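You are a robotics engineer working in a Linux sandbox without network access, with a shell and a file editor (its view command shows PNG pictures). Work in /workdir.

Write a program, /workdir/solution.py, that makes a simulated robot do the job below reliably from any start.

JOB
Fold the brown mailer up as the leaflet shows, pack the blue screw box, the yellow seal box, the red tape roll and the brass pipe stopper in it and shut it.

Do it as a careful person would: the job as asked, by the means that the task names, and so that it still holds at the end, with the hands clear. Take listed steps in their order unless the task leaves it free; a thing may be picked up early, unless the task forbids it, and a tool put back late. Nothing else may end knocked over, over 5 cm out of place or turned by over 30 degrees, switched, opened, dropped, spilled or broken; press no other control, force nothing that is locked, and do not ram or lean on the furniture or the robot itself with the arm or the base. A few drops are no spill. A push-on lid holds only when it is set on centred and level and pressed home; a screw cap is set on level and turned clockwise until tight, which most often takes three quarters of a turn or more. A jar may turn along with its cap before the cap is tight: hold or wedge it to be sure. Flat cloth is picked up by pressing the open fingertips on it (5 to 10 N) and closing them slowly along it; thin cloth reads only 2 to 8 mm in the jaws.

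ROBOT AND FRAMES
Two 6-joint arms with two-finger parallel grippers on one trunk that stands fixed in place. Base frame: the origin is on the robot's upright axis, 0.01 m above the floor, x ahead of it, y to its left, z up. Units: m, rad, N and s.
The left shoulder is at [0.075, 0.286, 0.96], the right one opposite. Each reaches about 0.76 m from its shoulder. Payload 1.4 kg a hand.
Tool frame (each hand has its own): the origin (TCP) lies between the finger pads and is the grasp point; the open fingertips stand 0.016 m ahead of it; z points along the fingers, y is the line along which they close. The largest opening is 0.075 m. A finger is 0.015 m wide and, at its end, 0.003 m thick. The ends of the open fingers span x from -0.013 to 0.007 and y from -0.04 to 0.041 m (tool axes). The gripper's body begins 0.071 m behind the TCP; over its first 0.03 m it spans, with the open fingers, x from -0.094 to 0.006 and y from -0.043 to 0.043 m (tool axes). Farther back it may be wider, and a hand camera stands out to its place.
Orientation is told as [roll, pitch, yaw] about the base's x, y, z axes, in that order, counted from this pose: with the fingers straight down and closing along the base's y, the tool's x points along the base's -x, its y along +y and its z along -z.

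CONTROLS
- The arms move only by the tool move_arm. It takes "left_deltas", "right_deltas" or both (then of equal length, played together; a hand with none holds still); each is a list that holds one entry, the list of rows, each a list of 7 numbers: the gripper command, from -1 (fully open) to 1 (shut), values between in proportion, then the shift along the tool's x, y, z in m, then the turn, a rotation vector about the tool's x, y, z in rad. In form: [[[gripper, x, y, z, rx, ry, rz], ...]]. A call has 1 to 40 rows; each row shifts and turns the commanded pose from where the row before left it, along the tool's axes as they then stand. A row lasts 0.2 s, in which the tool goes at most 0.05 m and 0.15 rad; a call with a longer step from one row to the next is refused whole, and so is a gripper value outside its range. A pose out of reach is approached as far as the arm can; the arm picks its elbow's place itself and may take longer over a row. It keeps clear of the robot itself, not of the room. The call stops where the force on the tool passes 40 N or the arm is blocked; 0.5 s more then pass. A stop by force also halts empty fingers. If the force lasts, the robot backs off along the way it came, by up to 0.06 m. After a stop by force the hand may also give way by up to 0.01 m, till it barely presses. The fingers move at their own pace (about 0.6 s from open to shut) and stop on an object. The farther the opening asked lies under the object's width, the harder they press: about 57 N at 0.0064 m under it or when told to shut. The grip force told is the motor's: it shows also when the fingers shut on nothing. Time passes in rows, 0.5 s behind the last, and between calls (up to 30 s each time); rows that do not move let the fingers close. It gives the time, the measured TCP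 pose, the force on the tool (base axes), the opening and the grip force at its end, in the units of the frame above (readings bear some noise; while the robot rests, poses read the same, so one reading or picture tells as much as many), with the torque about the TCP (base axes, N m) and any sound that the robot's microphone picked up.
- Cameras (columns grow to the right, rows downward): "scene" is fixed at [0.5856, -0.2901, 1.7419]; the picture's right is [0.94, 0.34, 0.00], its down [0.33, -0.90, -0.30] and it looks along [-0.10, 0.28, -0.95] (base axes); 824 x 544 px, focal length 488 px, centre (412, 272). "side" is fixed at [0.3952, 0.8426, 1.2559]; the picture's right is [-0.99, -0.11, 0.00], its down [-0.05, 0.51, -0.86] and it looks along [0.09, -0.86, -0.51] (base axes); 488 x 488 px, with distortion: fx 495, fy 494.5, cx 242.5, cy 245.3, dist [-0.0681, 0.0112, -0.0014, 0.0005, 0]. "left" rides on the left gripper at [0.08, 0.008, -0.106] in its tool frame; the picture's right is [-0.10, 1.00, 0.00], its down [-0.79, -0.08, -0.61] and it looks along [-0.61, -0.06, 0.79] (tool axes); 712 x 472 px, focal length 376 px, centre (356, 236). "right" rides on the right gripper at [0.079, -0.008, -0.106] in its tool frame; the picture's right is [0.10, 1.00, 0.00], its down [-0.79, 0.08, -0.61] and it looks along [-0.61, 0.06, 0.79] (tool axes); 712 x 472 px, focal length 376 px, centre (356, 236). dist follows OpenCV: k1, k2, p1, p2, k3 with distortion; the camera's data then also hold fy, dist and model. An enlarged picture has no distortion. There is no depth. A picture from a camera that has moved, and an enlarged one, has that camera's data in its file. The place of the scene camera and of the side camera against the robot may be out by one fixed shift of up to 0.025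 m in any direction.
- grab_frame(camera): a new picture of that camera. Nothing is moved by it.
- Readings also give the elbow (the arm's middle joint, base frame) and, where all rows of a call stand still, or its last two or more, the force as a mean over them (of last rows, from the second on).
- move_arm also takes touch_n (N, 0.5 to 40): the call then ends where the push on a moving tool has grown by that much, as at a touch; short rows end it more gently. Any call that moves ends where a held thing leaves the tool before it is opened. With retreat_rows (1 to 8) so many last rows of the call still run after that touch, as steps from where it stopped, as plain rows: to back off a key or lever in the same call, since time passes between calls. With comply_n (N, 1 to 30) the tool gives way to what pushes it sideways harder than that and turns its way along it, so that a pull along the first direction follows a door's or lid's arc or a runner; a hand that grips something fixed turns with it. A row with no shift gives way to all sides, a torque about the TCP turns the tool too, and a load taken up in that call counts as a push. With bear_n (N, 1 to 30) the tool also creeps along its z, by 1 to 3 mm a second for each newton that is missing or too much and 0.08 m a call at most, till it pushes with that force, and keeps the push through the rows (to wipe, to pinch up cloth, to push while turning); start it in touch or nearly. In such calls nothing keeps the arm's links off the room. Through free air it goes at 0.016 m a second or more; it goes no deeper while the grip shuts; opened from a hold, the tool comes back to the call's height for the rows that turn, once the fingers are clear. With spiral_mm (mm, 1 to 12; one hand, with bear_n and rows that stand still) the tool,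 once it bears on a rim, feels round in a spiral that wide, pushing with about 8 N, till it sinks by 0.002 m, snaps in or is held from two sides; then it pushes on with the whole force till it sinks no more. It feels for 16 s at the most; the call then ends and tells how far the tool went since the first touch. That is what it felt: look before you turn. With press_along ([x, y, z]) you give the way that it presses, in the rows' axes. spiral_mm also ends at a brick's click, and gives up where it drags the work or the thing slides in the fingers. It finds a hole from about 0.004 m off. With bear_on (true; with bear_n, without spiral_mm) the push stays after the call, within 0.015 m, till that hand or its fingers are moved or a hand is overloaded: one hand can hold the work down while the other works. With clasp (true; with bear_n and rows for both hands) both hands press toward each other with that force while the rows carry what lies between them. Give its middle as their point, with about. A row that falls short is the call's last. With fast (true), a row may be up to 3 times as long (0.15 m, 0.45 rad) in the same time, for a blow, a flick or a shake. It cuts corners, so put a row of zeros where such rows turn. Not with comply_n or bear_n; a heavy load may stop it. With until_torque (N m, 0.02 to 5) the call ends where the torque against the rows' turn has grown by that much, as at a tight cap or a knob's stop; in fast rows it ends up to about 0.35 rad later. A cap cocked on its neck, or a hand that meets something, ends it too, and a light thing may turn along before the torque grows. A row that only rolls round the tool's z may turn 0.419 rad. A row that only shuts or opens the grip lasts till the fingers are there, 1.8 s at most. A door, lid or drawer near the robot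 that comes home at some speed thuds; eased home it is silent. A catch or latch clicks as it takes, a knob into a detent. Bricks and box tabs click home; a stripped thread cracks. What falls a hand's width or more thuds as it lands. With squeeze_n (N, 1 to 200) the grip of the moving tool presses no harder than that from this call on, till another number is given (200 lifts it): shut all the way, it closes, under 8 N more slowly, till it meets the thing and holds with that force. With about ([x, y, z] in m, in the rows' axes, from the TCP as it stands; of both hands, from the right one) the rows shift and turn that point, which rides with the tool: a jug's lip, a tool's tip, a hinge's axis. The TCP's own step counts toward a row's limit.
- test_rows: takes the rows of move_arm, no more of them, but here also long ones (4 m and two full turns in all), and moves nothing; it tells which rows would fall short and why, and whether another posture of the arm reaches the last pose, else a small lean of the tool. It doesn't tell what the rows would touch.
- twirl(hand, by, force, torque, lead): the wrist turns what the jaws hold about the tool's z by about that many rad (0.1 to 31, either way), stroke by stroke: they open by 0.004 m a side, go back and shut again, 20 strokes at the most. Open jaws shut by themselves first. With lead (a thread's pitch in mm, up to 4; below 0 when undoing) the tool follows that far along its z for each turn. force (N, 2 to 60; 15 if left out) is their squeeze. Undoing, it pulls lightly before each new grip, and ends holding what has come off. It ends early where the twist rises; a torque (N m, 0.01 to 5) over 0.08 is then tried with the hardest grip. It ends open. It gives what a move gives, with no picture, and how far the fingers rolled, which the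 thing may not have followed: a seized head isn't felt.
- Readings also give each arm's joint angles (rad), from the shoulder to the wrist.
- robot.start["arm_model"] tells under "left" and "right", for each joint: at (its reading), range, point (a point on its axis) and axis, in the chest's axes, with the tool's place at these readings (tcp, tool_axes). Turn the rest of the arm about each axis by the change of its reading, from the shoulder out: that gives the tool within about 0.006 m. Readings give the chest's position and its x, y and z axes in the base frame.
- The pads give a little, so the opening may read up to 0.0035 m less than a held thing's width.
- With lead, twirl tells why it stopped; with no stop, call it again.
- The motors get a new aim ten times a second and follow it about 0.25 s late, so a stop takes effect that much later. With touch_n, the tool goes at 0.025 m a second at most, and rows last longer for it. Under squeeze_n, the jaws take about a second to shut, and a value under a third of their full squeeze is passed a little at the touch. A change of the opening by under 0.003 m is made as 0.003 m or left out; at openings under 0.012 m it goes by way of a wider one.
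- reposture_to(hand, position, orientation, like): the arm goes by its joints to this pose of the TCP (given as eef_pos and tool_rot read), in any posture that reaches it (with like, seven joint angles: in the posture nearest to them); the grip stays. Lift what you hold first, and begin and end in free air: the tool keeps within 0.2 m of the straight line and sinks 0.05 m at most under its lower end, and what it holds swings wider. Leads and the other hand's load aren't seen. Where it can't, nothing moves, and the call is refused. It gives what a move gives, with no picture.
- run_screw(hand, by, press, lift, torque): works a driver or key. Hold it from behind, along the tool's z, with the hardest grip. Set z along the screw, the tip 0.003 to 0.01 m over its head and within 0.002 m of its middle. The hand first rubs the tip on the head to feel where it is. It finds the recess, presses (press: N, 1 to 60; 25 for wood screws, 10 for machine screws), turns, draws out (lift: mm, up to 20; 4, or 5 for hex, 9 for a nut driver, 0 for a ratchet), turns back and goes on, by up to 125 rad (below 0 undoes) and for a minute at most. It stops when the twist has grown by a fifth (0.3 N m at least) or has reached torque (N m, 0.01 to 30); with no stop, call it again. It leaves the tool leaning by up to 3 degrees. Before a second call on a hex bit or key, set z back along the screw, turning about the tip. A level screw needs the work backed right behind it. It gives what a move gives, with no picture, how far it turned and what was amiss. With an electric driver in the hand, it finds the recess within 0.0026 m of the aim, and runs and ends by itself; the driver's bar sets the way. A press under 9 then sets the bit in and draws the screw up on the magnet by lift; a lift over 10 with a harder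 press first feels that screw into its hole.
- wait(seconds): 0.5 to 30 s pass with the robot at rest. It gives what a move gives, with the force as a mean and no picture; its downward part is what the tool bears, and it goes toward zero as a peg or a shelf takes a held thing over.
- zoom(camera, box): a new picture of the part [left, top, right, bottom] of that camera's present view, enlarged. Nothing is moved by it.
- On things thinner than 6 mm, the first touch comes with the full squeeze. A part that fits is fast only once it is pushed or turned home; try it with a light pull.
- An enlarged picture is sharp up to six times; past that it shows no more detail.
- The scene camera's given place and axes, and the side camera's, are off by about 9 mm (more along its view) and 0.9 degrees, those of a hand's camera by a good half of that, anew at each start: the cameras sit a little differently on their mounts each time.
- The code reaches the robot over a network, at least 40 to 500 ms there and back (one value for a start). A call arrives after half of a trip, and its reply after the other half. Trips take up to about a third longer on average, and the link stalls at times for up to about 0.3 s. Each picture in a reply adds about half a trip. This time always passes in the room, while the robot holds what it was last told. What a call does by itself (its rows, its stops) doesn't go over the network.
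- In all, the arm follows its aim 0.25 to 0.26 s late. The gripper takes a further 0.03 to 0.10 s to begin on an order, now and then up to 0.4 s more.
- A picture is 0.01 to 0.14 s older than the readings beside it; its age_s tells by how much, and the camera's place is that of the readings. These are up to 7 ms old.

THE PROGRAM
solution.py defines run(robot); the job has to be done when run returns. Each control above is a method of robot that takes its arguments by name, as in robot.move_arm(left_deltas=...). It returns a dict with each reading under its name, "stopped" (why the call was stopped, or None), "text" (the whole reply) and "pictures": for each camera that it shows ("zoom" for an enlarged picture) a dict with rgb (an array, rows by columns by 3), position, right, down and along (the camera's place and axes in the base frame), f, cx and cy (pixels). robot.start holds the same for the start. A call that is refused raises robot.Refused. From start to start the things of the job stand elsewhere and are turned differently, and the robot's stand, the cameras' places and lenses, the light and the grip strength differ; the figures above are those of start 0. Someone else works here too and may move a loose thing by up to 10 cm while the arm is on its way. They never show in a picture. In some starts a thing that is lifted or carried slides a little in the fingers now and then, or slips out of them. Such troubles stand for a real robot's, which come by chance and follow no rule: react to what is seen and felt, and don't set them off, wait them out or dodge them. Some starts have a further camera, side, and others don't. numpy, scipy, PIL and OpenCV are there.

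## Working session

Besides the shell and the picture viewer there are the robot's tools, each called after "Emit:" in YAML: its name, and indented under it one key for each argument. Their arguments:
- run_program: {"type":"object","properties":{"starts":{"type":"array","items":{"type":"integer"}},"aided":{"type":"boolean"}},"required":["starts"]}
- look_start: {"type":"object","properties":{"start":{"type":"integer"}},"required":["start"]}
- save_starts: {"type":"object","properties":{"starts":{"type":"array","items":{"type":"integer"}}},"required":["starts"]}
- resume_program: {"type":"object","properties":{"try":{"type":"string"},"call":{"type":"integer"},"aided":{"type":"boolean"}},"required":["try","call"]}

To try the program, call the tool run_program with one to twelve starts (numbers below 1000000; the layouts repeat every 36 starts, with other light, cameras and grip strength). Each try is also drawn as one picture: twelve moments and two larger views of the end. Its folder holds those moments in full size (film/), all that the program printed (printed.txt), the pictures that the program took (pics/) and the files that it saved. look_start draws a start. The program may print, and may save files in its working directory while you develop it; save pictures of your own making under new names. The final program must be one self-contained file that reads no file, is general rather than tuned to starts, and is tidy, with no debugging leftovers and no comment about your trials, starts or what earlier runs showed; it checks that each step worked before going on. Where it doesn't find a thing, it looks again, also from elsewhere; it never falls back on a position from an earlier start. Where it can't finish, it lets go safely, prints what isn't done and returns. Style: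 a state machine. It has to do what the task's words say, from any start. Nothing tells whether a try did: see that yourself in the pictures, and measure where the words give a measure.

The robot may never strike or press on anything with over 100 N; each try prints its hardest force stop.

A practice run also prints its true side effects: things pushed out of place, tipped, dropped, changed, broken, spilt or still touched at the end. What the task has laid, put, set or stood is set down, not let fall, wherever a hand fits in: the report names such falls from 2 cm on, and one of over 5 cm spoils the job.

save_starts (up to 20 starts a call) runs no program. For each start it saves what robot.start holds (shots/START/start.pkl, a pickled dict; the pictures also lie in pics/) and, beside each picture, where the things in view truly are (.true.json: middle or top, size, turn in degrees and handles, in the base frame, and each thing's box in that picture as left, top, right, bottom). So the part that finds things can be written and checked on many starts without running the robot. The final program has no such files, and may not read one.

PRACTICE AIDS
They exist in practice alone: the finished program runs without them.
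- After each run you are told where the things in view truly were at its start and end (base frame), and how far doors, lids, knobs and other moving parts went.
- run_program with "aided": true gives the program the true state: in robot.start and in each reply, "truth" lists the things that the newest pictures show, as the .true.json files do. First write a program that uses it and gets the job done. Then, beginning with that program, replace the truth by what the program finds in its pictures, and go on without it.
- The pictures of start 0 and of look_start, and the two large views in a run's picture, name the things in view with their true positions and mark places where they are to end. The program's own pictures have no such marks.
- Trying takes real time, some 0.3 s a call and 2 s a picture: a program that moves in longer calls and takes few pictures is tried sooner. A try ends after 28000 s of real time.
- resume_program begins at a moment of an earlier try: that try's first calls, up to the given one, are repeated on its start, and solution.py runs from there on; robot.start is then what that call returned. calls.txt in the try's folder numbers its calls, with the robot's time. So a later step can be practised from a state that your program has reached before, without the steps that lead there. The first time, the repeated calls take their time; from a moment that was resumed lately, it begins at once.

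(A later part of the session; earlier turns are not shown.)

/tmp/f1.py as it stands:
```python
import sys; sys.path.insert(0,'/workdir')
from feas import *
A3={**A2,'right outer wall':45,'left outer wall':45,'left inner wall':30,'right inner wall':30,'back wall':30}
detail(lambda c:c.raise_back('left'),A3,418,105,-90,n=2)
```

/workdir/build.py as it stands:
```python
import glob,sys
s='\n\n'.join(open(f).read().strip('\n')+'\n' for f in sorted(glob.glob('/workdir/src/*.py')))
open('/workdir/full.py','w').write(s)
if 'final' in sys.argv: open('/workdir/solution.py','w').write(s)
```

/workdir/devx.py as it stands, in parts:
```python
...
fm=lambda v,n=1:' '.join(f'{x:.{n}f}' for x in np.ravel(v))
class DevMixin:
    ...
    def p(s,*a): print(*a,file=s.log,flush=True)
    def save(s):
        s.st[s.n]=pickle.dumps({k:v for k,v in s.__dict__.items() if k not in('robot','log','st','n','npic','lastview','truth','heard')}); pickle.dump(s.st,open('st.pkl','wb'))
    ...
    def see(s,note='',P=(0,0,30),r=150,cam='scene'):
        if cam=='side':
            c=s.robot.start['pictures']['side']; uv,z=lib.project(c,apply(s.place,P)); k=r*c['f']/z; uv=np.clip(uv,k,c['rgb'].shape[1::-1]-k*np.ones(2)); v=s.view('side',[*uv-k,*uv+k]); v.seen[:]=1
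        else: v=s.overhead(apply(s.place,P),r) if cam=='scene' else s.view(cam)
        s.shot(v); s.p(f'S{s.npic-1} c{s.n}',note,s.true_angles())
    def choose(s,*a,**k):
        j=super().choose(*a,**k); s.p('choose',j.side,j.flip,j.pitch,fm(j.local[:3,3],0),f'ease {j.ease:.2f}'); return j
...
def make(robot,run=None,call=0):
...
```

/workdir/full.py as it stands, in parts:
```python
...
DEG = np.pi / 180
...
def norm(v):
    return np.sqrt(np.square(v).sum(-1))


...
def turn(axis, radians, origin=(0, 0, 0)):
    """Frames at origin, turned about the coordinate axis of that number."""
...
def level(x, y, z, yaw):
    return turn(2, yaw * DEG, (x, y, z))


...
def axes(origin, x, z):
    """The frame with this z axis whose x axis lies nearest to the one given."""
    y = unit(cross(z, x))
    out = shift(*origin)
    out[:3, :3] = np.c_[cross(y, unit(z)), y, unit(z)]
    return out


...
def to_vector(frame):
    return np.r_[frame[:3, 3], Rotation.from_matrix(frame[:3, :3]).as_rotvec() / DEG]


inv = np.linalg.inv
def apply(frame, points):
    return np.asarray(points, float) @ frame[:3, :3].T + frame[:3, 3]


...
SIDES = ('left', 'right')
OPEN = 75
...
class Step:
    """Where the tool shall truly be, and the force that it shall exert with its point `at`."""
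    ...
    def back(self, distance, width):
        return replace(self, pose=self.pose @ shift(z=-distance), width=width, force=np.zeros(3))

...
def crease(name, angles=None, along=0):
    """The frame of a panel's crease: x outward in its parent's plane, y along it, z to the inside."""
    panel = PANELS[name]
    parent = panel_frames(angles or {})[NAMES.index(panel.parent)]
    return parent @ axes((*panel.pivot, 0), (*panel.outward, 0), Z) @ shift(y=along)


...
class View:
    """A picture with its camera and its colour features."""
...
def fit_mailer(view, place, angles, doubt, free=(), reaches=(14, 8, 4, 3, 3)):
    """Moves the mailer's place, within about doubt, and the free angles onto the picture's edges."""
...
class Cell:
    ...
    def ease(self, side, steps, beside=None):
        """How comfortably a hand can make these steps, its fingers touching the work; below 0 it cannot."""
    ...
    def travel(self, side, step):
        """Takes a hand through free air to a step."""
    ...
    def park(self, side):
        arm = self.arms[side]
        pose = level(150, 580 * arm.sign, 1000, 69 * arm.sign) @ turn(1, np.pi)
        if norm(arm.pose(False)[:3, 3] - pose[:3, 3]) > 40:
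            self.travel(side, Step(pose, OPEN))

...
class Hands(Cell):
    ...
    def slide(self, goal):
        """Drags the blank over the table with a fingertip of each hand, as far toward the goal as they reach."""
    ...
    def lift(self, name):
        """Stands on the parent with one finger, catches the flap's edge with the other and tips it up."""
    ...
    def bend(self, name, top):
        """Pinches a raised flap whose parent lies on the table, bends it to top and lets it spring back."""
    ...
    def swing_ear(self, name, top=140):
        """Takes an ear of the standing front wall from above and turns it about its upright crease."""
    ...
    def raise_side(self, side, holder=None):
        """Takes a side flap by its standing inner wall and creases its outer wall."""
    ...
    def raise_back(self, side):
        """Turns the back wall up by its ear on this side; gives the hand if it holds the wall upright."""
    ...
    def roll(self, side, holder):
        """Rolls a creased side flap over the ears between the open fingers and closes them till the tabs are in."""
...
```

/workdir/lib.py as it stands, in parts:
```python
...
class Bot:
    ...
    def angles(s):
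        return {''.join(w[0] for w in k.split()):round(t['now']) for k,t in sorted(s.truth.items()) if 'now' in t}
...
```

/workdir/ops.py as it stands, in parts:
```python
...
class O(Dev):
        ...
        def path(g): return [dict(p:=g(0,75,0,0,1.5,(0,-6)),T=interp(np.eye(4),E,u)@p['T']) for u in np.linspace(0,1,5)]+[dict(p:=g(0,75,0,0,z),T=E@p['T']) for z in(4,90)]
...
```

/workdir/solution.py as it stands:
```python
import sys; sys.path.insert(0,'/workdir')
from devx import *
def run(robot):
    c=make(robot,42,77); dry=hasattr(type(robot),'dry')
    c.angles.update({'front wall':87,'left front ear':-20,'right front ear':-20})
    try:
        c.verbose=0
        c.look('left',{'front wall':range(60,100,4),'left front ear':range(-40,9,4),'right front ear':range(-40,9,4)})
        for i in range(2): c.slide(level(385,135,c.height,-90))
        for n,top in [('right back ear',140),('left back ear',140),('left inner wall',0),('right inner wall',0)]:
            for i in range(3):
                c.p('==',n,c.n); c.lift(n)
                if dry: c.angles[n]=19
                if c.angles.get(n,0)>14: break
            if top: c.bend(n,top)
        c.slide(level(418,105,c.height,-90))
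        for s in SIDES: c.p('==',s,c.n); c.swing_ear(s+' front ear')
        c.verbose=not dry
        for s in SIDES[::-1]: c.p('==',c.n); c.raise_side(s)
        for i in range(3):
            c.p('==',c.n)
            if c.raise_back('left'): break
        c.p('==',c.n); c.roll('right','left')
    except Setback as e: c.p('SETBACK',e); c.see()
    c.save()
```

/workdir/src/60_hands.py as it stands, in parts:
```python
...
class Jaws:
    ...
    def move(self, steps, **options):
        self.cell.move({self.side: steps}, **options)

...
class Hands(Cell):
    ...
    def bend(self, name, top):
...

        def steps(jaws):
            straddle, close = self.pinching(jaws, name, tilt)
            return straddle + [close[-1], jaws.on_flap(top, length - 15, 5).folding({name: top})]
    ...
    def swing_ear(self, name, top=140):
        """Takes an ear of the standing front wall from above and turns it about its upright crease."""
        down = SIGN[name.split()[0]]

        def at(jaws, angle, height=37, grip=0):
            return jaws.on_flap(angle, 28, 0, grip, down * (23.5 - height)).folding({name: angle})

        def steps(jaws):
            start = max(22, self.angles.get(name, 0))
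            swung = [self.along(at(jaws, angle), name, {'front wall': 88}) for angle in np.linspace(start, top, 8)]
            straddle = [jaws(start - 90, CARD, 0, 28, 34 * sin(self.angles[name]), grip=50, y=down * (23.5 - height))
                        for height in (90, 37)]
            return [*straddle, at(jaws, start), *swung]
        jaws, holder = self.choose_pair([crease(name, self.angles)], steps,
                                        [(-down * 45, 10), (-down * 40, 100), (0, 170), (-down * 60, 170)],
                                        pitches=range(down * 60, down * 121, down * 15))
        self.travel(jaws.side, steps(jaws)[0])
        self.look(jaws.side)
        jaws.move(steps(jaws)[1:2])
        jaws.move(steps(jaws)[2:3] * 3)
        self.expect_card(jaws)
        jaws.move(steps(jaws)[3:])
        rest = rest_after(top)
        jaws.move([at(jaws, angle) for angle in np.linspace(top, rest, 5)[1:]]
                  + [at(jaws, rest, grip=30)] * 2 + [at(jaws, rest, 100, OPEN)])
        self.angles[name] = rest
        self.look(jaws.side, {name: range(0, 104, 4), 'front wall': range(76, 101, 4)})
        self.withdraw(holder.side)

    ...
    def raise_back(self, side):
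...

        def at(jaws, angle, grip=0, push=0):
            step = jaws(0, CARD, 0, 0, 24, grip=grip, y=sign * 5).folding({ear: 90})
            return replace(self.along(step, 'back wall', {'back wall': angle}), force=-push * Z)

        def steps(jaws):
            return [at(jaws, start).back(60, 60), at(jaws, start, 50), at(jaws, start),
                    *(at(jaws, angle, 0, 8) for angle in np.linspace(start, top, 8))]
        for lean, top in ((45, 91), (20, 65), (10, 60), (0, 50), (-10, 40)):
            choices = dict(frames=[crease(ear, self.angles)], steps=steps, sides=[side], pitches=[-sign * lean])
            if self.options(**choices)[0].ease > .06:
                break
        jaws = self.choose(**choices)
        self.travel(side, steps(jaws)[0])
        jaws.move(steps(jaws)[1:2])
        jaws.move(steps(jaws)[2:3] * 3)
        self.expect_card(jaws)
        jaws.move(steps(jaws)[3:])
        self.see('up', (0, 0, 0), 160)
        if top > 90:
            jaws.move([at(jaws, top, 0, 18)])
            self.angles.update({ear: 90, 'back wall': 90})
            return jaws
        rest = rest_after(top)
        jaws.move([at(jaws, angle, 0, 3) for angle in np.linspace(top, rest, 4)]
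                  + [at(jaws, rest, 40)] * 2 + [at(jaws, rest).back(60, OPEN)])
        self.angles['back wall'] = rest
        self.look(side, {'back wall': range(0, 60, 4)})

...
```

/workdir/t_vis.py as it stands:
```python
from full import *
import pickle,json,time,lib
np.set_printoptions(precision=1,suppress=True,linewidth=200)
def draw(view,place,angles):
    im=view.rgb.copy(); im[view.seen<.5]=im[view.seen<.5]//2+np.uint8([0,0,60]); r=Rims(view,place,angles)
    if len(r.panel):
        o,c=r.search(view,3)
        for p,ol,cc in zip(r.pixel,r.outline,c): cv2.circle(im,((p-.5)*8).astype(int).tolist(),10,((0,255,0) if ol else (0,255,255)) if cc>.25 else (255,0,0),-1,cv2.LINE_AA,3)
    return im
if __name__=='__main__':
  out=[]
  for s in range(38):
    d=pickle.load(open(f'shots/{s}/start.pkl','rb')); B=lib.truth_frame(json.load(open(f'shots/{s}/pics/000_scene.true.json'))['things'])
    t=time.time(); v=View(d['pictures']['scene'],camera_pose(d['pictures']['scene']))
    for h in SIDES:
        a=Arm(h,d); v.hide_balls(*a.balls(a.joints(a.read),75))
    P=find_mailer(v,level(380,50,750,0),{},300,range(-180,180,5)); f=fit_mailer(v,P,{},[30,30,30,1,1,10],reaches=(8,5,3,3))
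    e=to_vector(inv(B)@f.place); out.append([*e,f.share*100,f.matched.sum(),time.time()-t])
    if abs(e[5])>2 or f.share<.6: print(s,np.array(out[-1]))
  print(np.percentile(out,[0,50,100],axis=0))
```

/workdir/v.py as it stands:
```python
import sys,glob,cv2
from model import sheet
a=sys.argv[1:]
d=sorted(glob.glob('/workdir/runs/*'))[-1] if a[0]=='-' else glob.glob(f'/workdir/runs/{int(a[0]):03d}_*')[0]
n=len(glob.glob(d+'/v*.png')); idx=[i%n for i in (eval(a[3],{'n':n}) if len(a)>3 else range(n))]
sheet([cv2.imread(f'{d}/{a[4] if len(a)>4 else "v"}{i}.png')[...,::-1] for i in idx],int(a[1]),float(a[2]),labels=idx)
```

```bash
cd /workdir && python3 - <<'E'
s=open('/workdir/src/60_hands.py').read()
s=s.replace("""        def steps(jaws):
            return [at(jaws, start).back(60, 60), at""","""        def over(jaws, angle):
            return at(replace(jaws, pitch=sign * (15 - angle)), angle).back(55, 60)

        def steps(jaws):
            return [over(jaws, start), at""").replace("[at(jaws, rest).back(60, OPEN)]","[over(jaws, rest)]")
open('/workdir/src/60_hands.py','w').write(s)
E
python3 build.py; python3 /tmp/f1.py | head -3; python3 dry.py | tail -8
```

```text
steps left 1 45 -90 77 12 e-1.26 lee -0.27 trunk 47 oth 47 card 49 17 17 17 12 12 12 12 12 12 11 q 33 90 43 94 14 21 140 -26 104 14
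steps left -1 45 -90 77 12 e-1.85 lee -0.85 trunk 46 oth 46 card 33 24 27 27 27 27 24 9 6 -5 -11 q 19 116 31 95 -163 33 153 -50 108 -162
steps left 1 20 -90 77 12 e0.42 lee 0.70 trunk 95 oth 95 card 49 22 29 29 29 28 27 26 25 24 21 q 33 90 43 94 14 22 135 -20 103 14
choose left 1 0 -90 80 0 ease 0.25
== 191
choose left 1 20 -90 78 8 ease 0.36
== 196
choose left 1 20 -90 77 12 ease 0.36
== 201
roll -1 25 0.28411176537175464
dry ok 207 6
```

```bash
cd /workdir && python3 - <<'E'
s=open('/workdir/src/60_hands.py').read()
s=s.replace("""        for lean, top in ((45, 91), (20, 65), (10, 60), (0, 50), (-10, 40)):
            choices = dict(frames=[crease(ear, self.angles)], steps=steps, sides=[side], pitches=[-sign * lean])
""","""        for top in range(91, int(start) + 25, -5):
            choices = dict(frames=[crease(ear, self.angles)], steps=steps, sides=[side],
                           pitches=[sign * (last - top) for last in (44, 48, 52, 56)])
""")
open('/workdir/src/60_hands.py','w').write(s)
E
python3 build.py; sed -i 's/for i in range(3):\n            c.p(.==.,c.n)/X/' solution.py; python3 - <<'E'
s=open('/workdir/solution.py').read()
s=s.replace("""        for i in range(3):
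            c.p('==',c.n)
""","""        for i in range(5):
            c.p('==',c.n)
""")
open('/workdir/solution.py','w').write(s)
E
python3 dry.py | tail -10
```

```text
pair left 1 0 -165 0 0 ease 0.32 | right -1 40 45 100 0 ease 0.17 |
== 185
choose left 1 5 -90 80 0 ease 0.14
== 191
choose left 1 34 -90 77 11 ease 0.11
== 196
choose left 1 43 -90 74 16 ease 0.14
== 201
roll -1 25 0.2507040886349612
dry ok 207 7
```

Emit:
resume_program:
  try: "042_start33"
  call: 77
  aided: true

```text
start 33: the program ran to its end; ended at 275 s after 42 calls; force stops 0; side effects: none; picture: runs/043_start33/film.png
truly, at the start (base frame, m): brown mailer middle [0.355, 0.037, 0.753], turned -67.0 degrees; blue screw box middle [0.567, -0.235, 0.764], turned 122.0 degrees; brown mailer inside top [0.359, 0.039, 0.755], turned -67.0 degrees; yellow seal box middle [0.546, -0.317, 0.764], turned 122.0 degrees; red tape roll middle [0.655, -0.261, 0.764], turned 118.0 degrees; brass pipe stopper middle [0.627, -0.192, 0.766], turned 118.0 degrees; brown mailer front wall middle [0.274, 0.002, 0.753], turned to 0.0 degrees (shut 90.0, open 0.0); brown mailer left front ear middle [0.23, 0.109, 0.753], turned to -0.0 degrees (shut 90.0, open 0.0); brown mailer left outer wall middle [0.306, 0.153, 0.753], turned to -0.0 degrees (shut 90.0, open 0.0); brown mailer left wall top middle [0.292, 0.186, 0.753], turned to 0.0 degrees (shut 90.0, open 0.0); brown mailer right front ear middle [0.32, -0.103, 0.753], turned to -0.0 degrees (shut 90.0, open 0.0); brown mailer back wall middle [0.438, 0.072, 0.753], turned to -0.0 degrees (shut 90.0, open 0.0); brown mailer left inner wall middle [0.279, 0.219, 0.753], turned to 0.0 degrees (shut 90.0, open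 0.0); brown mailer left back ear middle [0.391, 0.177, 0.753], turned to 0.0 degrees (shut 90.0, open 0.0); brown mailer right outer wall middle [0.405, -0.079, 0.753], turned to -0.0 degrees (shut 90.0, open 0.0); brown mailer right inner wall middle [0.432, -0.145, 0.753], turned to 0.0 degrees (shut 90.0, open 0.0)
truly, at the end (base frame, m): brown mailer middle [0.393, 0.11, 0.753], turned -64.0 degrees; blue screw box middle [0.567, -0.235, 0.764], turned 122.0 degrees; brown mailer inside top [0.397, 0.112, 0.755], turned -64.0 degrees; yellow seal box middle [0.546, -0.317, 0.764], turned 122.0 degrees; red tape roll middle [0.655, -0.261, 0.764], turned 118.0 degrees; brass pipe stopper middle [0.627, -0.192, 0.766], turned 118.0 degrees; brown mailer right back ear middle [0.515, 0.061, 0.777], turned to 72.4 degrees (shut 90.0, open 0.0); brown mailer right outer wall middle [0.449, -0.003, 0.753], turned to 0.1 degrees (shut 90.0, open 0.0); brown mailer back wall middle [0.473, 0.15, 0.753], turned to -0.1 degrees (shut 90.0, open 0.0); brown mailer right wall top middle [0.465, -0.035, 0.754], turned to 0.1 degrees (shut 90.0, open 0.0); brown mailer right lid wing middle [0.599, 0.093, 0.754], turned to 0.3 degrees (shut 90.0, open 0.0); brown mailer right front ear middle [0.382, -0.021, 0.784], turned to -23.9 degrees (shut 90.0, open 0.0); brown mailer right inner wall middle [0.48, -0.067, 0.754], turned to -0.0 degrees (shut 90.0, open 0.0); brown mailer lid middle [0.552, 0.188, 0.754], turned to 0.3 degrees (shut 90.0, open 0.0); brown mailer front wall middle [0.341, 0.084, 0.786], turned to 86.6 degrees (shut 90.0, open 0.0); brown mailer tuck flap middle [0.627, 0.225, 0.754], turned to 0.1 degrees (shut 90.0, open 0.0)
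truly, parts that move: brown mailer front wall turns from 90 (shut) to 0 (open) degrees: 0 at the start, 0 to 154.2 on the way, 86.6 at the end; brown mailer left front ear turns from 90 (shut) to 0 (open) degrees: -0 at the start, -45.4 to 0.1 on the way, -23.9 at the end; brown mailer left outer wall turns from 90 (shut) to 0 (open) degrees: -0 at the start, -0 to 0.3 on the way, 0 at the end; brown mailer left wall top turns from 90 (shut) to 0 (open) degrees: 0 at the start, 0 to 0.1 on the way, 0.1 at the end; brown mailer right front ear turns from 90 (shut) to 0 (open) degrees: -0 at the start, -45.4 to 0.1 on the way, -23.9 at the end; brown mailer back wall turns from 90 (shut) to 0 (open) degrees: -0 at the start, -0.1 to 2.4 on the way, -0.1 at the end; brown mailer left inner wall turns from 90 (shut) to 0 (open) degrees: 0 at the start, 0 to 0 on the way, -0 at the end; brown mailer left back ear turns from 90 (shut) to 0 (open) degrees: 0 at the start, 0 to 0.1 on the way, 0.1 at the end
```

```bash
cd /workdir && ./lg; python3 v.py - 3 0.6
```

```text
V0 c78 0.68/190 d -2 -1 -1 1 fw=92/33 lfe=-40/0 rfe=-24/22 | fw87 lfe-24 rfe-24
slide 0.6 0.16161020315083818 (array([-60., 175.]), 0) (array([40.,  0.]), 0)
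V1 c89 0.95/147 d 14 -4 -2 17 | fw87 rfe-24
slide 0.6 0.16440496636841537 (array([-130.,    0.]), 0) (array([130.,   0.]), -20)
V2 c100 0.75/139 d 3 -1 -1 4 | lfe-24 rfe-24
== right back ear 100
choose left 1 20 90 80 0 ease 0.10
V3 c103 0.83/104 d 3 1 2 -0 | fw87 rfe-24
V4 c111 0.80/112 d -6 1 0 -2 rbe=17/30 | fw87 rbe17 rfe-24
choose left -1 10 90 80 0 ease 0.11
V5 c118 0.96/218 d -2 2 -0 0 rbe=72/26 | fw87 rbe72 rfe-24
== left back ear 118
SETBACK no hand reaches the work
S6 c119  fw87 rbe72 rfe-24
```

View /workdir/pics/m.png

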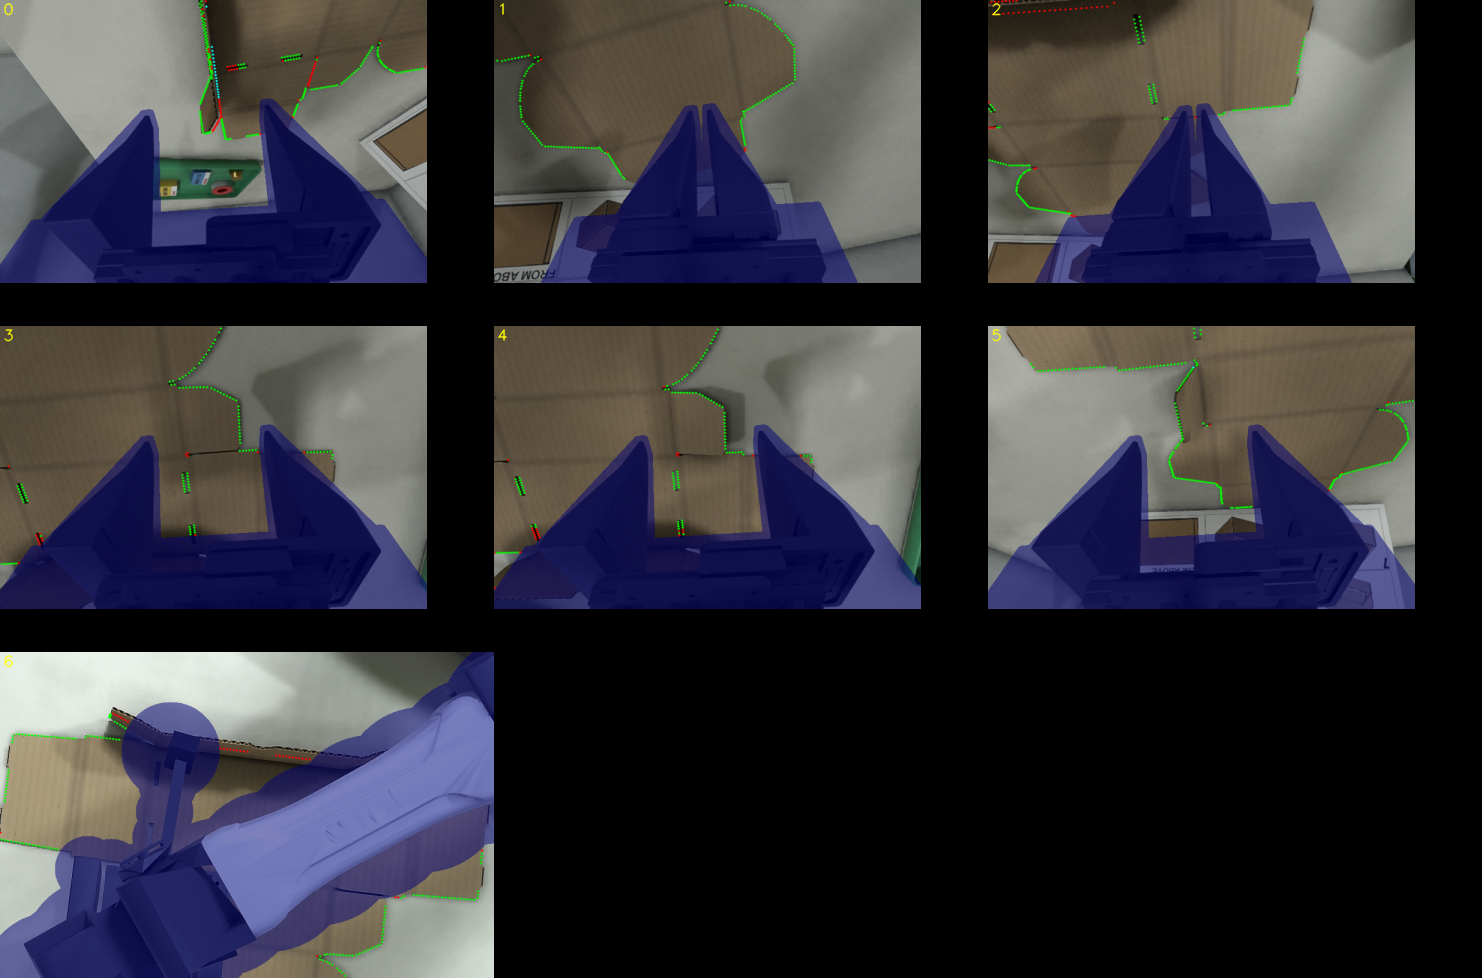

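```bash
cd /workdir && cat > solution.py <<'E'
import sys; sys.path.insert(0,'/workdir')
from devx import *
def run(robot):
    c=make(robot,43,118); dry=hasattr(type(robot),'dry')
    c.angles.update({'front wall':87,'left front ear':-24,'right front ear':-24})
    def go(x,y,yaw):
        g=level(x,y,c.height,yaw)
        for i in range(4):
            d=to_vector(inv(g)@c.place)
            if norm(d[:2])<10 and abs(d[5])<4: break
            c.slide(g); c.p('at',fm(to_vector(c.place),0))
    try:
        c.verbose=0
        go(385,135,-90)
        for n,top in [('left back ear',140),('left inner wall',0),('right inner wall',0)]:
            for i in range(3):
                c.p('==',n,c.n); c.lift(n)
                if dry: c.angles[n]=19
                if c.angles.get(n,0)>14: break
            if top: c.bend(n,top)
        go(418,105,-90)
        for s in SIDES: c.p('==',s,c.n); c.swing_ear(s+' front ear')
        c.verbose=not dry
        for s in SIDES[::-1]: c.p('==',c.n); c.raise_side(s)
        for i in range(5):
            c.p('==',c.n)
            if c.raise_back('left'): break
        c.p('==',c.n); c.roll('right','left')
    except Setback as e: c.p('SETBACK',e); c.see()
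    c.save()
E
python3 dry.py | tail -3
```

```text
== 220
roll -1 25 0.2507040886349614
dry ok 226 6
```

Emit:
resume_program:
  try: "043_start33"
  call: 118
  aided: true

```text
start 33: the program ran to its end; ended at 649 s after 158 calls; force stops 1, the hardest at 42 N; side effects: order box left back ear is still touched; order box right side is still touched; order box right inner is still touched; order box left front ear is still touched; picture: runs/044_start33/film.png
truly, at the start (base frame, m): brown mailer middle [0.355, 0.037, 0.753], turned -67.0 degrees; blue screw box middle [0.567, -0.235, 0.764], turned 122.0 degrees; brown mailer inside top [0.359, 0.039, 0.755], turned -67.0 degrees; yellow seal box middle [0.546, -0.317, 0.764], turned 122.0 degrees; red tape roll middle [0.655, -0.261, 0.764], turned 118.0 degrees; brass pipe stopper middle [0.627, -0.192, 0.766], turned 118.0 degrees; brown mailer front wall middle [0.274, 0.002, 0.753], turned to 0.0 degrees (shut 90.0, open 0.0); brown mailer left front ear middle [0.23, 0.109, 0.753], turned to -0.0 degrees (shut 90.0, open 0.0); brown mailer left outer wall middle [0.306, 0.153, 0.753], turned to -0.0 degrees (shut 90.0, open 0.0); brown mailer left wall top middle [0.292, 0.186, 0.753], turned to 0.0 degrees (shut 90.0, open 0.0); brown mailer right front ear middle [0.32, -0.103, 0.753], turned to -0.0 degrees (shut 90.0, open 0.0); brown mailer back wall middle [0.438, 0.072, 0.753], turned to -0.0 degrees (shut 90.0, open 0.0); brown mailer left inner wall middle [0.279, 0.219, 0.753], turned to 0.0 degrees (shut 90.0, open 0.0); brown mailer left back ear middle [0.391, 0.177, 0.753], turned to 0.0 degrees (shut 90.0, open 0.0); brown mailer right outer wall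 middle [0.405, -0.079, 0.753], turned to -0.0 degrees (shut 90.0, open 0.0); brown mailer right inner wall middle [0.432, -0.145, 0.753], turned to 0.0 degrees (shut 90.0, open 0.0)
truly, at the end (base frame, m): brown mailer middle [0.42, 0.112, 0.754], turned -85.0 degrees; blue screw box middle [0.567, -0.235, 0.764], turned 122.0 degrees; brown mailer inside top [0.424, 0.113, 0.756], turned -85.0 degrees; yellow seal box middle [0.546, -0.317, 0.764], turned 122.0 degrees; red tape roll middle [0.655, -0.261, 0.764], turned 118.0 degrees; brass pipe stopper middle [0.627, -0.192, 0.766], turned 118.0 degrees; brown mailer right wall top middle [0.427, 0.021, 0.823], turned to 21.9 degrees (shut 90.0, open 0.0); brown mailer right front ear middle [0.386, 0.02, 0.791], turned to 90.4 degrees (shut 90.0, open 0.0); brown mailer left back ear middle [0.46, 0.207, 0.794], turned to 87.7 degrees (shut 90.0, open 0.0); brown mailer right inner wall middle [0.425, 0.042, 0.801], turned to 118.4 degrees (shut 90.0, open 0.0); brown mailer left outer wall middle [0.409, 0.232, 0.774], turned to 36.0 degrees (shut 90.0, open 0.0); brown mailer right outer wall middle [0.427, 0.02, 0.787], turned to 90.1 degrees (shut 90.0, open 0.0); brown mailer left front ear middle [0.368, 0.208, 0.79], turned to 66.4 degrees (shut 90.0, open 0.0); brown mailer left wall top middle [0.407, 0.261, 0.795], turned to 1.0 degrees (shut 90.0, open 0.0); brown mailer right back ear middle [0.476, 0.027, 0.794], turned to 90.2 degrees (shut 90.0, open 0.0); brown mailer left inner wall middle [0.405, 0.277, 0.826], turned to 27.8 degrees (shut 90.0, open 0.0)
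truly, parts that move: brown mailer front wall turns from 90 (shut) to 0 (open) degrees: 0 at the start, 0 to 87.5 on the way, 75.9 at the end; brown mailer left front ear turns from 90 (shut) to 0 (open) degrees: -0 at the start, -23.9 to 138.6 on the way, 66.4 at the end; brown mailer left outer wall turns from 90 (shut) to 0 (open) degrees: -0 at the start, -0.1 to 91.4 on the way, 36 at the end; brown mailer left wall top turns from 90 (shut) to 0 (open) degrees: 0 at the start, -2.7 to 6.5 on the way, 1 at the end; brown mailer right front ear turns from 90 (shut) to 0 (open) degrees: -0 at the start, -23.9 to 139.3 on the way, 90.4 at the end; brown mailer back wall turns from 90 (shut) to 0 (open) degrees: -0 at the start, -1.7 to 61.5 on the way, 61.5 at the end; brown mailer left inner wall turns from 90 (shut) to 0 (open) degrees: 0 at the start, 0 to 57.5 on the way, 27.8 at the end; brown mailer left back ear turns from 90 (shut) to 0 (open) degrees: 0 at the start, 0 to 140 on the way, 87.7 at the end
```

```bash
cd /workdir && ./lg
```

```text
slide 1 0.12662810413997044 (array([-130.,    0.]), 0) (array([130.,   0.]), 0)
V0 c129 0.80/123 d 3 -3 -2 9 | lfe-24 rbe72 rfe-24
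at 382 132 754 -0 0 -81
slide 1 0.26 (array([-130.,    0.]), 0) (array([130.,   0.]), 0)
V1 c140 0.74/131 d 2 -2 -2 3 | lfe-24 rbe72 rfe-24
at 383 133 754 -0 0 -87
== left back ear 140
choose left 1 -10 -90 80 0 ease 0.36
V2 c143 0.90/208 d 1 2 -1 0 | fw86 lfe-24 rbe72
V3 c150 0.96/235 d -0 1 1 -0 lbe=17/45 | fw86 lbe17 lfe-24 rbe72
choose left 1 -10 -90 80 0 ease 0.05
V4 c157 0.95/214 d -0 -1 0 0 lbe=72/23 | fw86 lbe72 lfe-24 rbe72
== left inner wall 157
choose left 1 -20 -165 0 0 ease 0.20
V5 c159 0.66/144 d -3 -0 -1 0 | fw86 lbe72 lfe-24 rbe72
V6 c166 0.89/209 d -2 -1 -1 0 liw=24/34 | fw86 lbe72 lfe-24 liw23 rbe72
== right inner wall 166
choose left -1 20 165 0 0 ease 0.26
V7 c168 0.81/141 d 5 -0 4 0 | fw86 rbe72 rfe-24
V8 c176 0.84/157 d -6 -2 0 -2 riw=24/33 | fw86 rbe72 rfe-24 riw23
slide 1 0.26 (array([-130.,    0.]), 0) (array([130.,   0.]), 0)
V9 c186 0.67/113 d -14 -15 -1 2 | lbe72 lfe-24 liw23 rbe72 rfe-24 riw23
at 403 119 755 -0 0 -88
slide 1 0.26 (array([-130.,    0.]), 0) (array([130.,   0.]), 0)
V10 c197 0.84/148 d -5 -5 -1 1 | lbe72 lfe-24 liw23 rbe72 rfe-24 riw23
at 413 110 754 -0 0 -89
== left 197
pair left 1 -90 -90 -57 23 ease 0.73 | right -1 40 60 170 0 ease 0.16 |
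V11 c204 0.80/193 d 0 -1 -1 -0 | fw86 lfe-24 liw23 rbe72
V12 c209 0.81/328 d 1 0 -0 1 lfe=72/16 fw=87/33 | fw87 lfe71 liw23 rbe72
== right 210
  c211 travel err -1.1 4.4 1.4 -0.0 0.1 -0.4
pair right -1 90 90 -58 23 ease 0.21 | left 1 -40 -60 170 0 ease 0.15 |
V13 c217 0.86/222 d 3 1 1 1 | fw87 lbe72 rfe-24 riw23
V14 c222 0.80/347 d -2 -2 1 -1 rfe=73/12 fw=88/34 | fw87 lbe72 rfe72 riw23
== 223
  c224 travel err -2.7 2.7 2.1 0.1 0.1 -0.2
 c226 land in -29.3 1.0 13.6 out 30.4 13.6 a-0.0 w59.7 F 1 0 1
 c227 land in -32.7 1.6 4.2 out 27.0 4.0 a-0.2 w59.7 F -2 2 11
 c228 choose_pair in -29.6 1.8 2.6 out 30.1 2.9 a0.3 w59.7 F 2 -1 23
pair right -1 20 165 0 0 ease 0.34 | left 1 -40 -45 170 0 ease 0.20 |
 c230 pinch in 24.8 1.5 19.2 out 55.5 5.0 a-24.9 w33.8 F 0 -1 -0
 c231 pinch in 17.0 2.8 39.7 out 19.4 38.6 a-25.4 w2.7 F 2 -1 6
 c232 pinch in 17.1 3.8 39.9 out 19.2 39.0 a-25.6 w2.3 F 1 1 5
 c233 raise_side in -81.5 2.4 115.5 out -79.2 115.9 a9.8 w2.3 F 4 -1 -0
S15 c234 raised bw-2 lbe71 rbe72 rfe93 riw11 row91 rwt-2
 c235 raise_side in -46.1 -13.0 138.5 out 28.2 128.9 a-7.4 w74.9 F 1 -0 -1
V16 c236 0.77/259 d -0 1 -1 -0 row=45/20 riw=27/38 | lbe71 rfe74 riw28 row43
== 237
 c240 land in -29.0 1.6 11.2 out 31.0 11.1 a-0.1 w60.0 F 0 0 0
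 c241 land in -30.0 2.3 4.8 out 29.7 4.4 a-0.4 w59.7 F -2 -2 10
 c242 choose_pair in -30.7 4.1 2.7 out 29.0 2.5 a-0.2 w59.7 F -1 1 26
pair left 1 0 -165 0 0 ease 0.34 | right -1 40 45 100 0 ease 0.18 |
 c244 pinch in 24.5 2.0 20.1 out 55.1 5.9 a-24.9 w33.8 F -0 1 1
 c245 pinch in 18.5 2.7 39.8 out 21.0 38.7 a-24.9 w2.7 F 2 2 5
 c246 pinch in 18.2 1.9 40.0 out 20.3 39.0 a-25.1 w2.3 F 1 0 6
 c247 raise_side in -80.4 2.3 116.0 out -78.1 116.4 a9.9 w2.3 F 3 3 4
S17 c248 raised lfe94 liw11 low91 lwt-3 rbe72 row43
 c249 raise_side in -48.1 1.3 141.8 out 26.1 131.8 a-7.7 w74.9 F -0 1 -0
V18 c250 0.65/275 d -4 -3 -1 -0 low=45/20 liw=28/51 | lfe71 liw28 low43 rbe72 row43
== 251
  c252 travel err -2.5 4.6 1.6 0.1 0.1 -0.6
choose left 1 5 -90 80 0 ease 0.17
 c254 raise_back in -24.0 -2.5 25.7 out 26.2 25.9 a0.2 w50.2 F 2 3 -0
 c255 raise_back in -1.7 -5.4 26.0 out 0.6 26.0 a-0.2 w2.3 F 0 -2 2
 c256 raise_back in -4.1 31.6 37.0 out -1.8 37.0 a-1.1 w2.3 F -1 -3 7
S19 c257 up bw60 fw75 lbe88 lfe71 liw28 low42 rbe72
 c258 raise_back in -29.6 24.7 88.3 out 30.4 88.5 a0.1 w60.0 F 0 -1 0
V20 c259 0.11/16 d 2 7 2 -0 bw=54/0 | bw24 fw75 lbe72 lfe71 liw28 low42 rfe71
== 259
choose left 1 39 -90 77 11 ease 0.08
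 c261 raise_back in -26.4 -3.0 29.6 out 23.8 29.7 a0.1 w50.2 F 0 2 1
 c262 raise_back in -1.0 -5.4 28.6 out 1.3 28.6 a0.3 w2.3 F 1 -1 1
 c263 raise_back in -2.5 35.3 39.5 out -0.2 39.5 a-0.3 w2.3 F 2 -8 19
S21 c264 up bw61 fw76 lbe89 lfe70 liw28 low40 rbe71
 c265 raise_back in -2.6 35.7 39.2 out -0.3 39.2 a-0.7 w2.3 F 1 -16 15
== 265
roll -1 25 0.23690356038815044
 c267 roll in -6.5 -2.4 86.7 out 50.1 37.6 a-40.9 w74.9 F 1 1 2
S22 c268 roll lbe88 lfe68 liw28 low37 rbe90 rfe90 riw35 row90 rwt5
 c269 roll in -39.5 -4.5 66.3 out 1.0 31.7 a-40.5 w53.2 F 5 -1 5
S23 c270 roll lbe88 lfe68 liw28 low36 rbe104 rfe126 riw72 row96 rwt26
 c271 roll in -37.9 -3.5 58.9 out -3.7 46.3 a-20.2 w36.5 F 16 -8 29
S24 c272 roll lbe88 lfe67 liw28 low36 rbe102 rfe115 riw102 row96 rwt13
 c273 roll in -22.4 -1.5 52.2 out 1.5 51.5 a-1.6 w23.9 F 8 -4 30
S25 c274 roll lbe88 lfe67 liw28 low36 rbe90 rfe91 riw123 row90 rwt14
  c275 STOP stopped in row 5 (right hand): the force on the tool passed its limit at 42 N (the readings are from after the
 c275 roll in -20.8 2.0 54.2 out 1.5 53.7 a-1.3 w22.4 F 4 -3 18
SETBACK stopped in row 5 (right hand): the force on the tool passed its limit at 42 N (the readings are from after the stop); the commanded pose is now the measured one
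S26 c276  lbe88 lfe66 liw28 low36 rbe90 rfe90 riw118 row90 rwt22
```

```bash
cd /workdir && python3 v.py - 3 0.62 "[19,20,21,22,23,24,25,26]" r
```

```text
(no output)
```

View /workdir/pics/m.png

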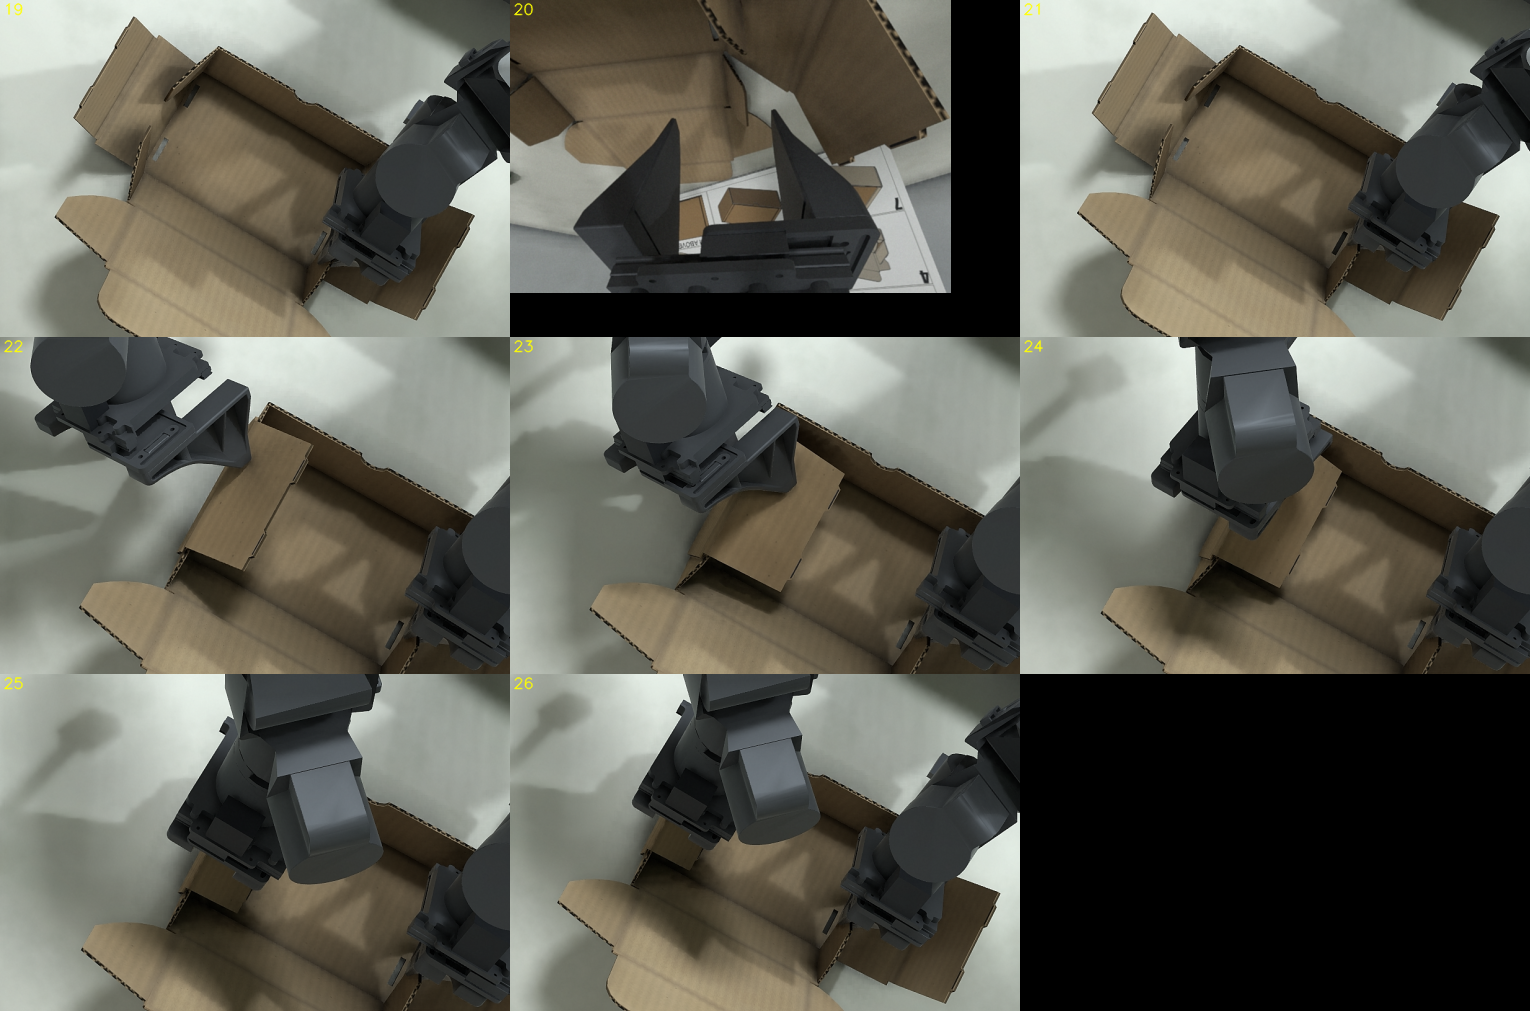

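```bash
cd /workdir
cat > /tmp/v1.py <<'E'
import sys; sys.path.insert(0,'/workdir')
from devx import *
def load(run,i):
    import glob; d=glob.glob(f'/workdir/runs/{run:03d}_*')[0]
    k=pickle.load(open(f'{d}/r{i}.pkl','rb')); rgb=cv2.imread(f'{d}/r{i}.png')[...,::-1].copy()
    v=View(dict(rgb=rgb,f=k['focal'][0],cx=k['centre'][0],cy=k['centre'][1]),k['pose']); v.seen=np.unpackbits(k['seen'])[:v.seen.size].reshape(v.seen.shape).astype(np.float32)
    return v,k
if __name__=='__main__':
  for i in (14,15,16,17,18,19):
    v,k=load(44,i); f=fit_mailer(v,k['place'],k['angles'],(10,10,1,.15,.15,4),['front wall'],(20,14,8,4,3)); print(i,round(f.angles['front wall']),f.matched[1],round(f.share,2),{n:round(t['now']) for n,t in k['truth'].items() if 'front' in n}, [ (n,t.get('middle')) for n,t in k['truth'].items() if 'front ear' in n or n=='brown mailer'])
E
cp /tmp/v1.py pic.py; python3 pic.py; python3 -c "
import pickle; s=pickle.load(open('/workdir/runs/044_start33/start.pkl','rb')); print({k:v['position'] for k,v in s['pictures'].items()})"
```

```text
14 88 34 0.8 {'right front ear': 72, 'front wall': 87} [('brown mailer', None), ('right front ear', None)]
15 75 2 0.54 {'right front ear': 93} [('brown mailer', None), ('right front ear', None)]
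16 84 0 0.76 {'right front ear': 74} [('brown mailer', None), ('right front ear', None)]
17 75 29 0.74 {'left front ear': 94} [('brown mailer', None), ('left front ear', None)]
18 89 34 0.62 {'left front ear': 71} [('brown mailer', None), ('left front ear', None)]
19 75 28 0.58 {'left front ear': 71, 'front wall': 75} [('brown mailer', None), ('left front ear', None)]
{'scene': array([ 0.5253, -0.0038,  1.763 ]), 'right': array([ 0.2353, -0.2466,  1.0975]), 'left': array([0.19  , 0.0492, 1.0701]), 'side': array([0.1108, 0.5264, 1.4643])}
```

```bash
cd /workdir && python3 - <<'E'
s=open('/workdir/src/60_hands.py').read()
s=s.replace("""        jaws.move(steps(jaws)[3:])
        self.see('up', (0, 0, 0), 160)
""","""        self.see('up', cam='right')
        for k in (3, 7, 9):
            jaws.move(steps(jaws)[k:{3: 7, 7: 9, 9: 11}[k]])
            self.see('up', cam='right')
""").replace("""        jaws = self.choose(**choices)
        self.travel(side, steps(jaws)[0])
""","""        jaws = self.choose(**choices)
        self.watch('right', (-60, 0, 30), (150, -20, 260))
        self.see('before', cam='right')
        self.travel(side, steps(jaws)[0])
""")
open('/workdir/src/60_hands.py','w').write(s)
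s=open('/workdir/devx.py').read()
s=s.replace("    def choose(s,*a,**k):","""    def watch(s,side,P,eye):
        a=s.arms[side]; P,eye=apply(s.place,P),apply(s.place,eye)
        st=max((Step(axes(eye,X,P-eye)@turn(2,r*DEG)@turn(0,-12*DEG)@inv(a.mount),OPEN) for r in range(0,360,15)),key=lambda t:s.ease(side,[t]))
        s.p('watch',fm(s.ease(side,[st]),2)); s.travel(side,st)
    def choose(s,*a,**k):""")
open('/workdir/devx.py','w').write(s)
E
python3 build.py; cat > solution.py <<'E'
import sys; sys.path.insert(0,'/workdir')
from devx import *
def run(robot):
    c=make(robot,44,251); dry=hasattr(type(robot),'dry')
    try:
        c.verbose=not dry; c.park('left')
        c.p('==',c.n); c.raise_back('left')
        c.angles['back wall']=25
        c.p('==',c.n); c.raise_back('left')
    except Setback as e: c.p('SETBACK',e); c.see()
    c.save()
E
python3 dry.py | tail
```

```text
== 252
choose left 1 5 -90 80 0 ease 0.17
watch 0.78
== 261
choose left 1 34 -90 78 10 ease 0.13
watch 0.78
dry ok 270 1
```

Emit:
resume_program:
  try: "044_start33"
  call: 251
  aided: true

```text
start 33: the program ran to its end; ended at 658 s after 31 calls; force stops 0; side effects: order box left back ear is still touched; picture: runs/045_start33/film.png
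truly, at the start (base frame, m): brown mailer middle [0.355, 0.037, 0.753], turned -67.0 degrees; blue screw box middle [0.567, -0.235, 0.764], turned 122.0 degrees; brown mailer inside top [0.359, 0.039, 0.755], turned -67.0 degrees; yellow seal box middle [0.546, -0.317, 0.764], turned 122.0 degrees; red tape roll middle [0.655, -0.261, 0.764], turned 118.0 degrees; brass pipe stopper middle [0.627, -0.192, 0.766], turned 118.0 degrees; brown mailer front wall middle [0.274, 0.002, 0.753], turned to 0.0 degrees (shut 90.0, open 0.0); brown mailer left front ear middle [0.23, 0.109, 0.753], turned to -0.0 degrees (shut 90.0, open 0.0); brown mailer left outer wall middle [0.306, 0.153, 0.753], turned to -0.0 degrees (shut 90.0, open 0.0); brown mailer left wall top middle [0.292, 0.186, 0.753], turned to 0.0 degrees (shut 90.0, open 0.0); brown mailer right front ear middle [0.32, -0.103, 0.753], turned to -0.0 degrees (shut 90.0, open 0.0); brown mailer back wall middle [0.438, 0.072, 0.753], turned to -0.0 degrees (shut 90.0, open 0.0); brown mailer left inner wall middle [0.279, 0.219, 0.753], turned to 0.0 degrees (shut 90.0, open 0.0); brown mailer left back ear middle [0.391, 0.177, 0.753], turned to 0.0 degrees (shut 90.0, open 0.0); brown mailer right outer wall middle [0.405, -0.079, 0.753], turned to -0.0 degrees (shut 90.0, open 0.0); brown mailer right inner wall middle [0.432, -0.145, 0.753], turned to 0.0 degrees (shut 90.0, open 0.0)
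truly, at the end (base frame, m): brown mailer middle [0.416, 0.109, 0.753], turned -88.0 degrees; blue screw box middle [0.567, -0.235, 0.764], turned 122.0 degrees; brown mailer inside top [0.42, 0.109, 0.755], turned -88.0 degrees; yellow seal box middle [0.546, -0.317, 0.764], turned 122.0 degrees; red tape roll middle [0.655, -0.261, 0.764], turned 118.0 degrees; brass pipe stopper middle [0.627, -0.192, 0.766], turned 118.0 degrees; brown mailer left back ear middle [0.474, 0.201, 0.793], turned to 89.1 degrees (shut 90.0, open 0.0); brown mailer left outer wall middle [0.412, 0.227, 0.775], turned to 40.4 degrees (shut 90.0, open 0.0); brown mailer left wall top middle [0.411, 0.254, 0.798], turned to 1.0 degrees (shut 90.0, open 0.0); brown mailer left front ear middle [0.371, 0.206, 0.789], turned to 70.1 degrees (shut 90.0, open 0.0); brown mailer left inner wall middle [0.41, 0.268, 0.83], turned to 27.7 degrees (shut 90.0, open 0.0); brown mailer back wall middle [0.496, 0.112, 0.776], turned to 43.6 degrees (shut 90.0, open 0.0); brown mailer left lid wing middle [0.556, 0.22, 0.836], turned to 0.5 degrees (shut 90.0, open 0.0); brown mailer front wall middle [0.351, 0.107, 0.785], turned to 75.4 degrees (shut 90.0, open 0.0); brown mailer right front ear middle [0.378, 0.01, 0.79], turned to 71.0 degrees (shut 90.0, open 0.0); brown mailer lid middle [0.56, 0.114, 0.836], turned to -0.9 degrees (shut 90.0, open 0.0)
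truly, parts that move: brown mailer front wall turns from 90 (shut) to 0 (open) degrees: 0 at the start, 0 to 87.5 on the way, 75.4 at the end; brown mailer left front ear turns from 90 (shut) to 0 (open) degrees: -0 at the start, -23.9 to 138.6 on the way, 70.1 at the end; brown mailer left outer wall turns from 90 (shut) to 0 (open) degrees: -0 at the start, -0.1 to 91.4 on the way, 40.4 at the end; brown mailer left wall top turns from 90 (shut) to 0 (open) degrees: 0 at the start, -2.7 to 6.5 on the way, 1 at the end; brown mailer right front ear turns from 90 (shut) to 0 (open) degrees: -0 at the start, -23.9 to 139.3 on the way, 71 at the end; brown mailer back wall turns from 90 (shut) to 0 (open) degrees: -0 at the start, -1.7 to 60.8 on the way, 43.6 at the end; brown mailer left inner wall turns from 90 (shut) to 0 (open) degrees: 0 at the start, 0 to 57.5 on the way, 27.7 at the end; brown mailer left back ear turns from 90 (shut) to 0 (open) degrees: 0 at the start, 0 to 140 on the way, 89.1 at the end
```

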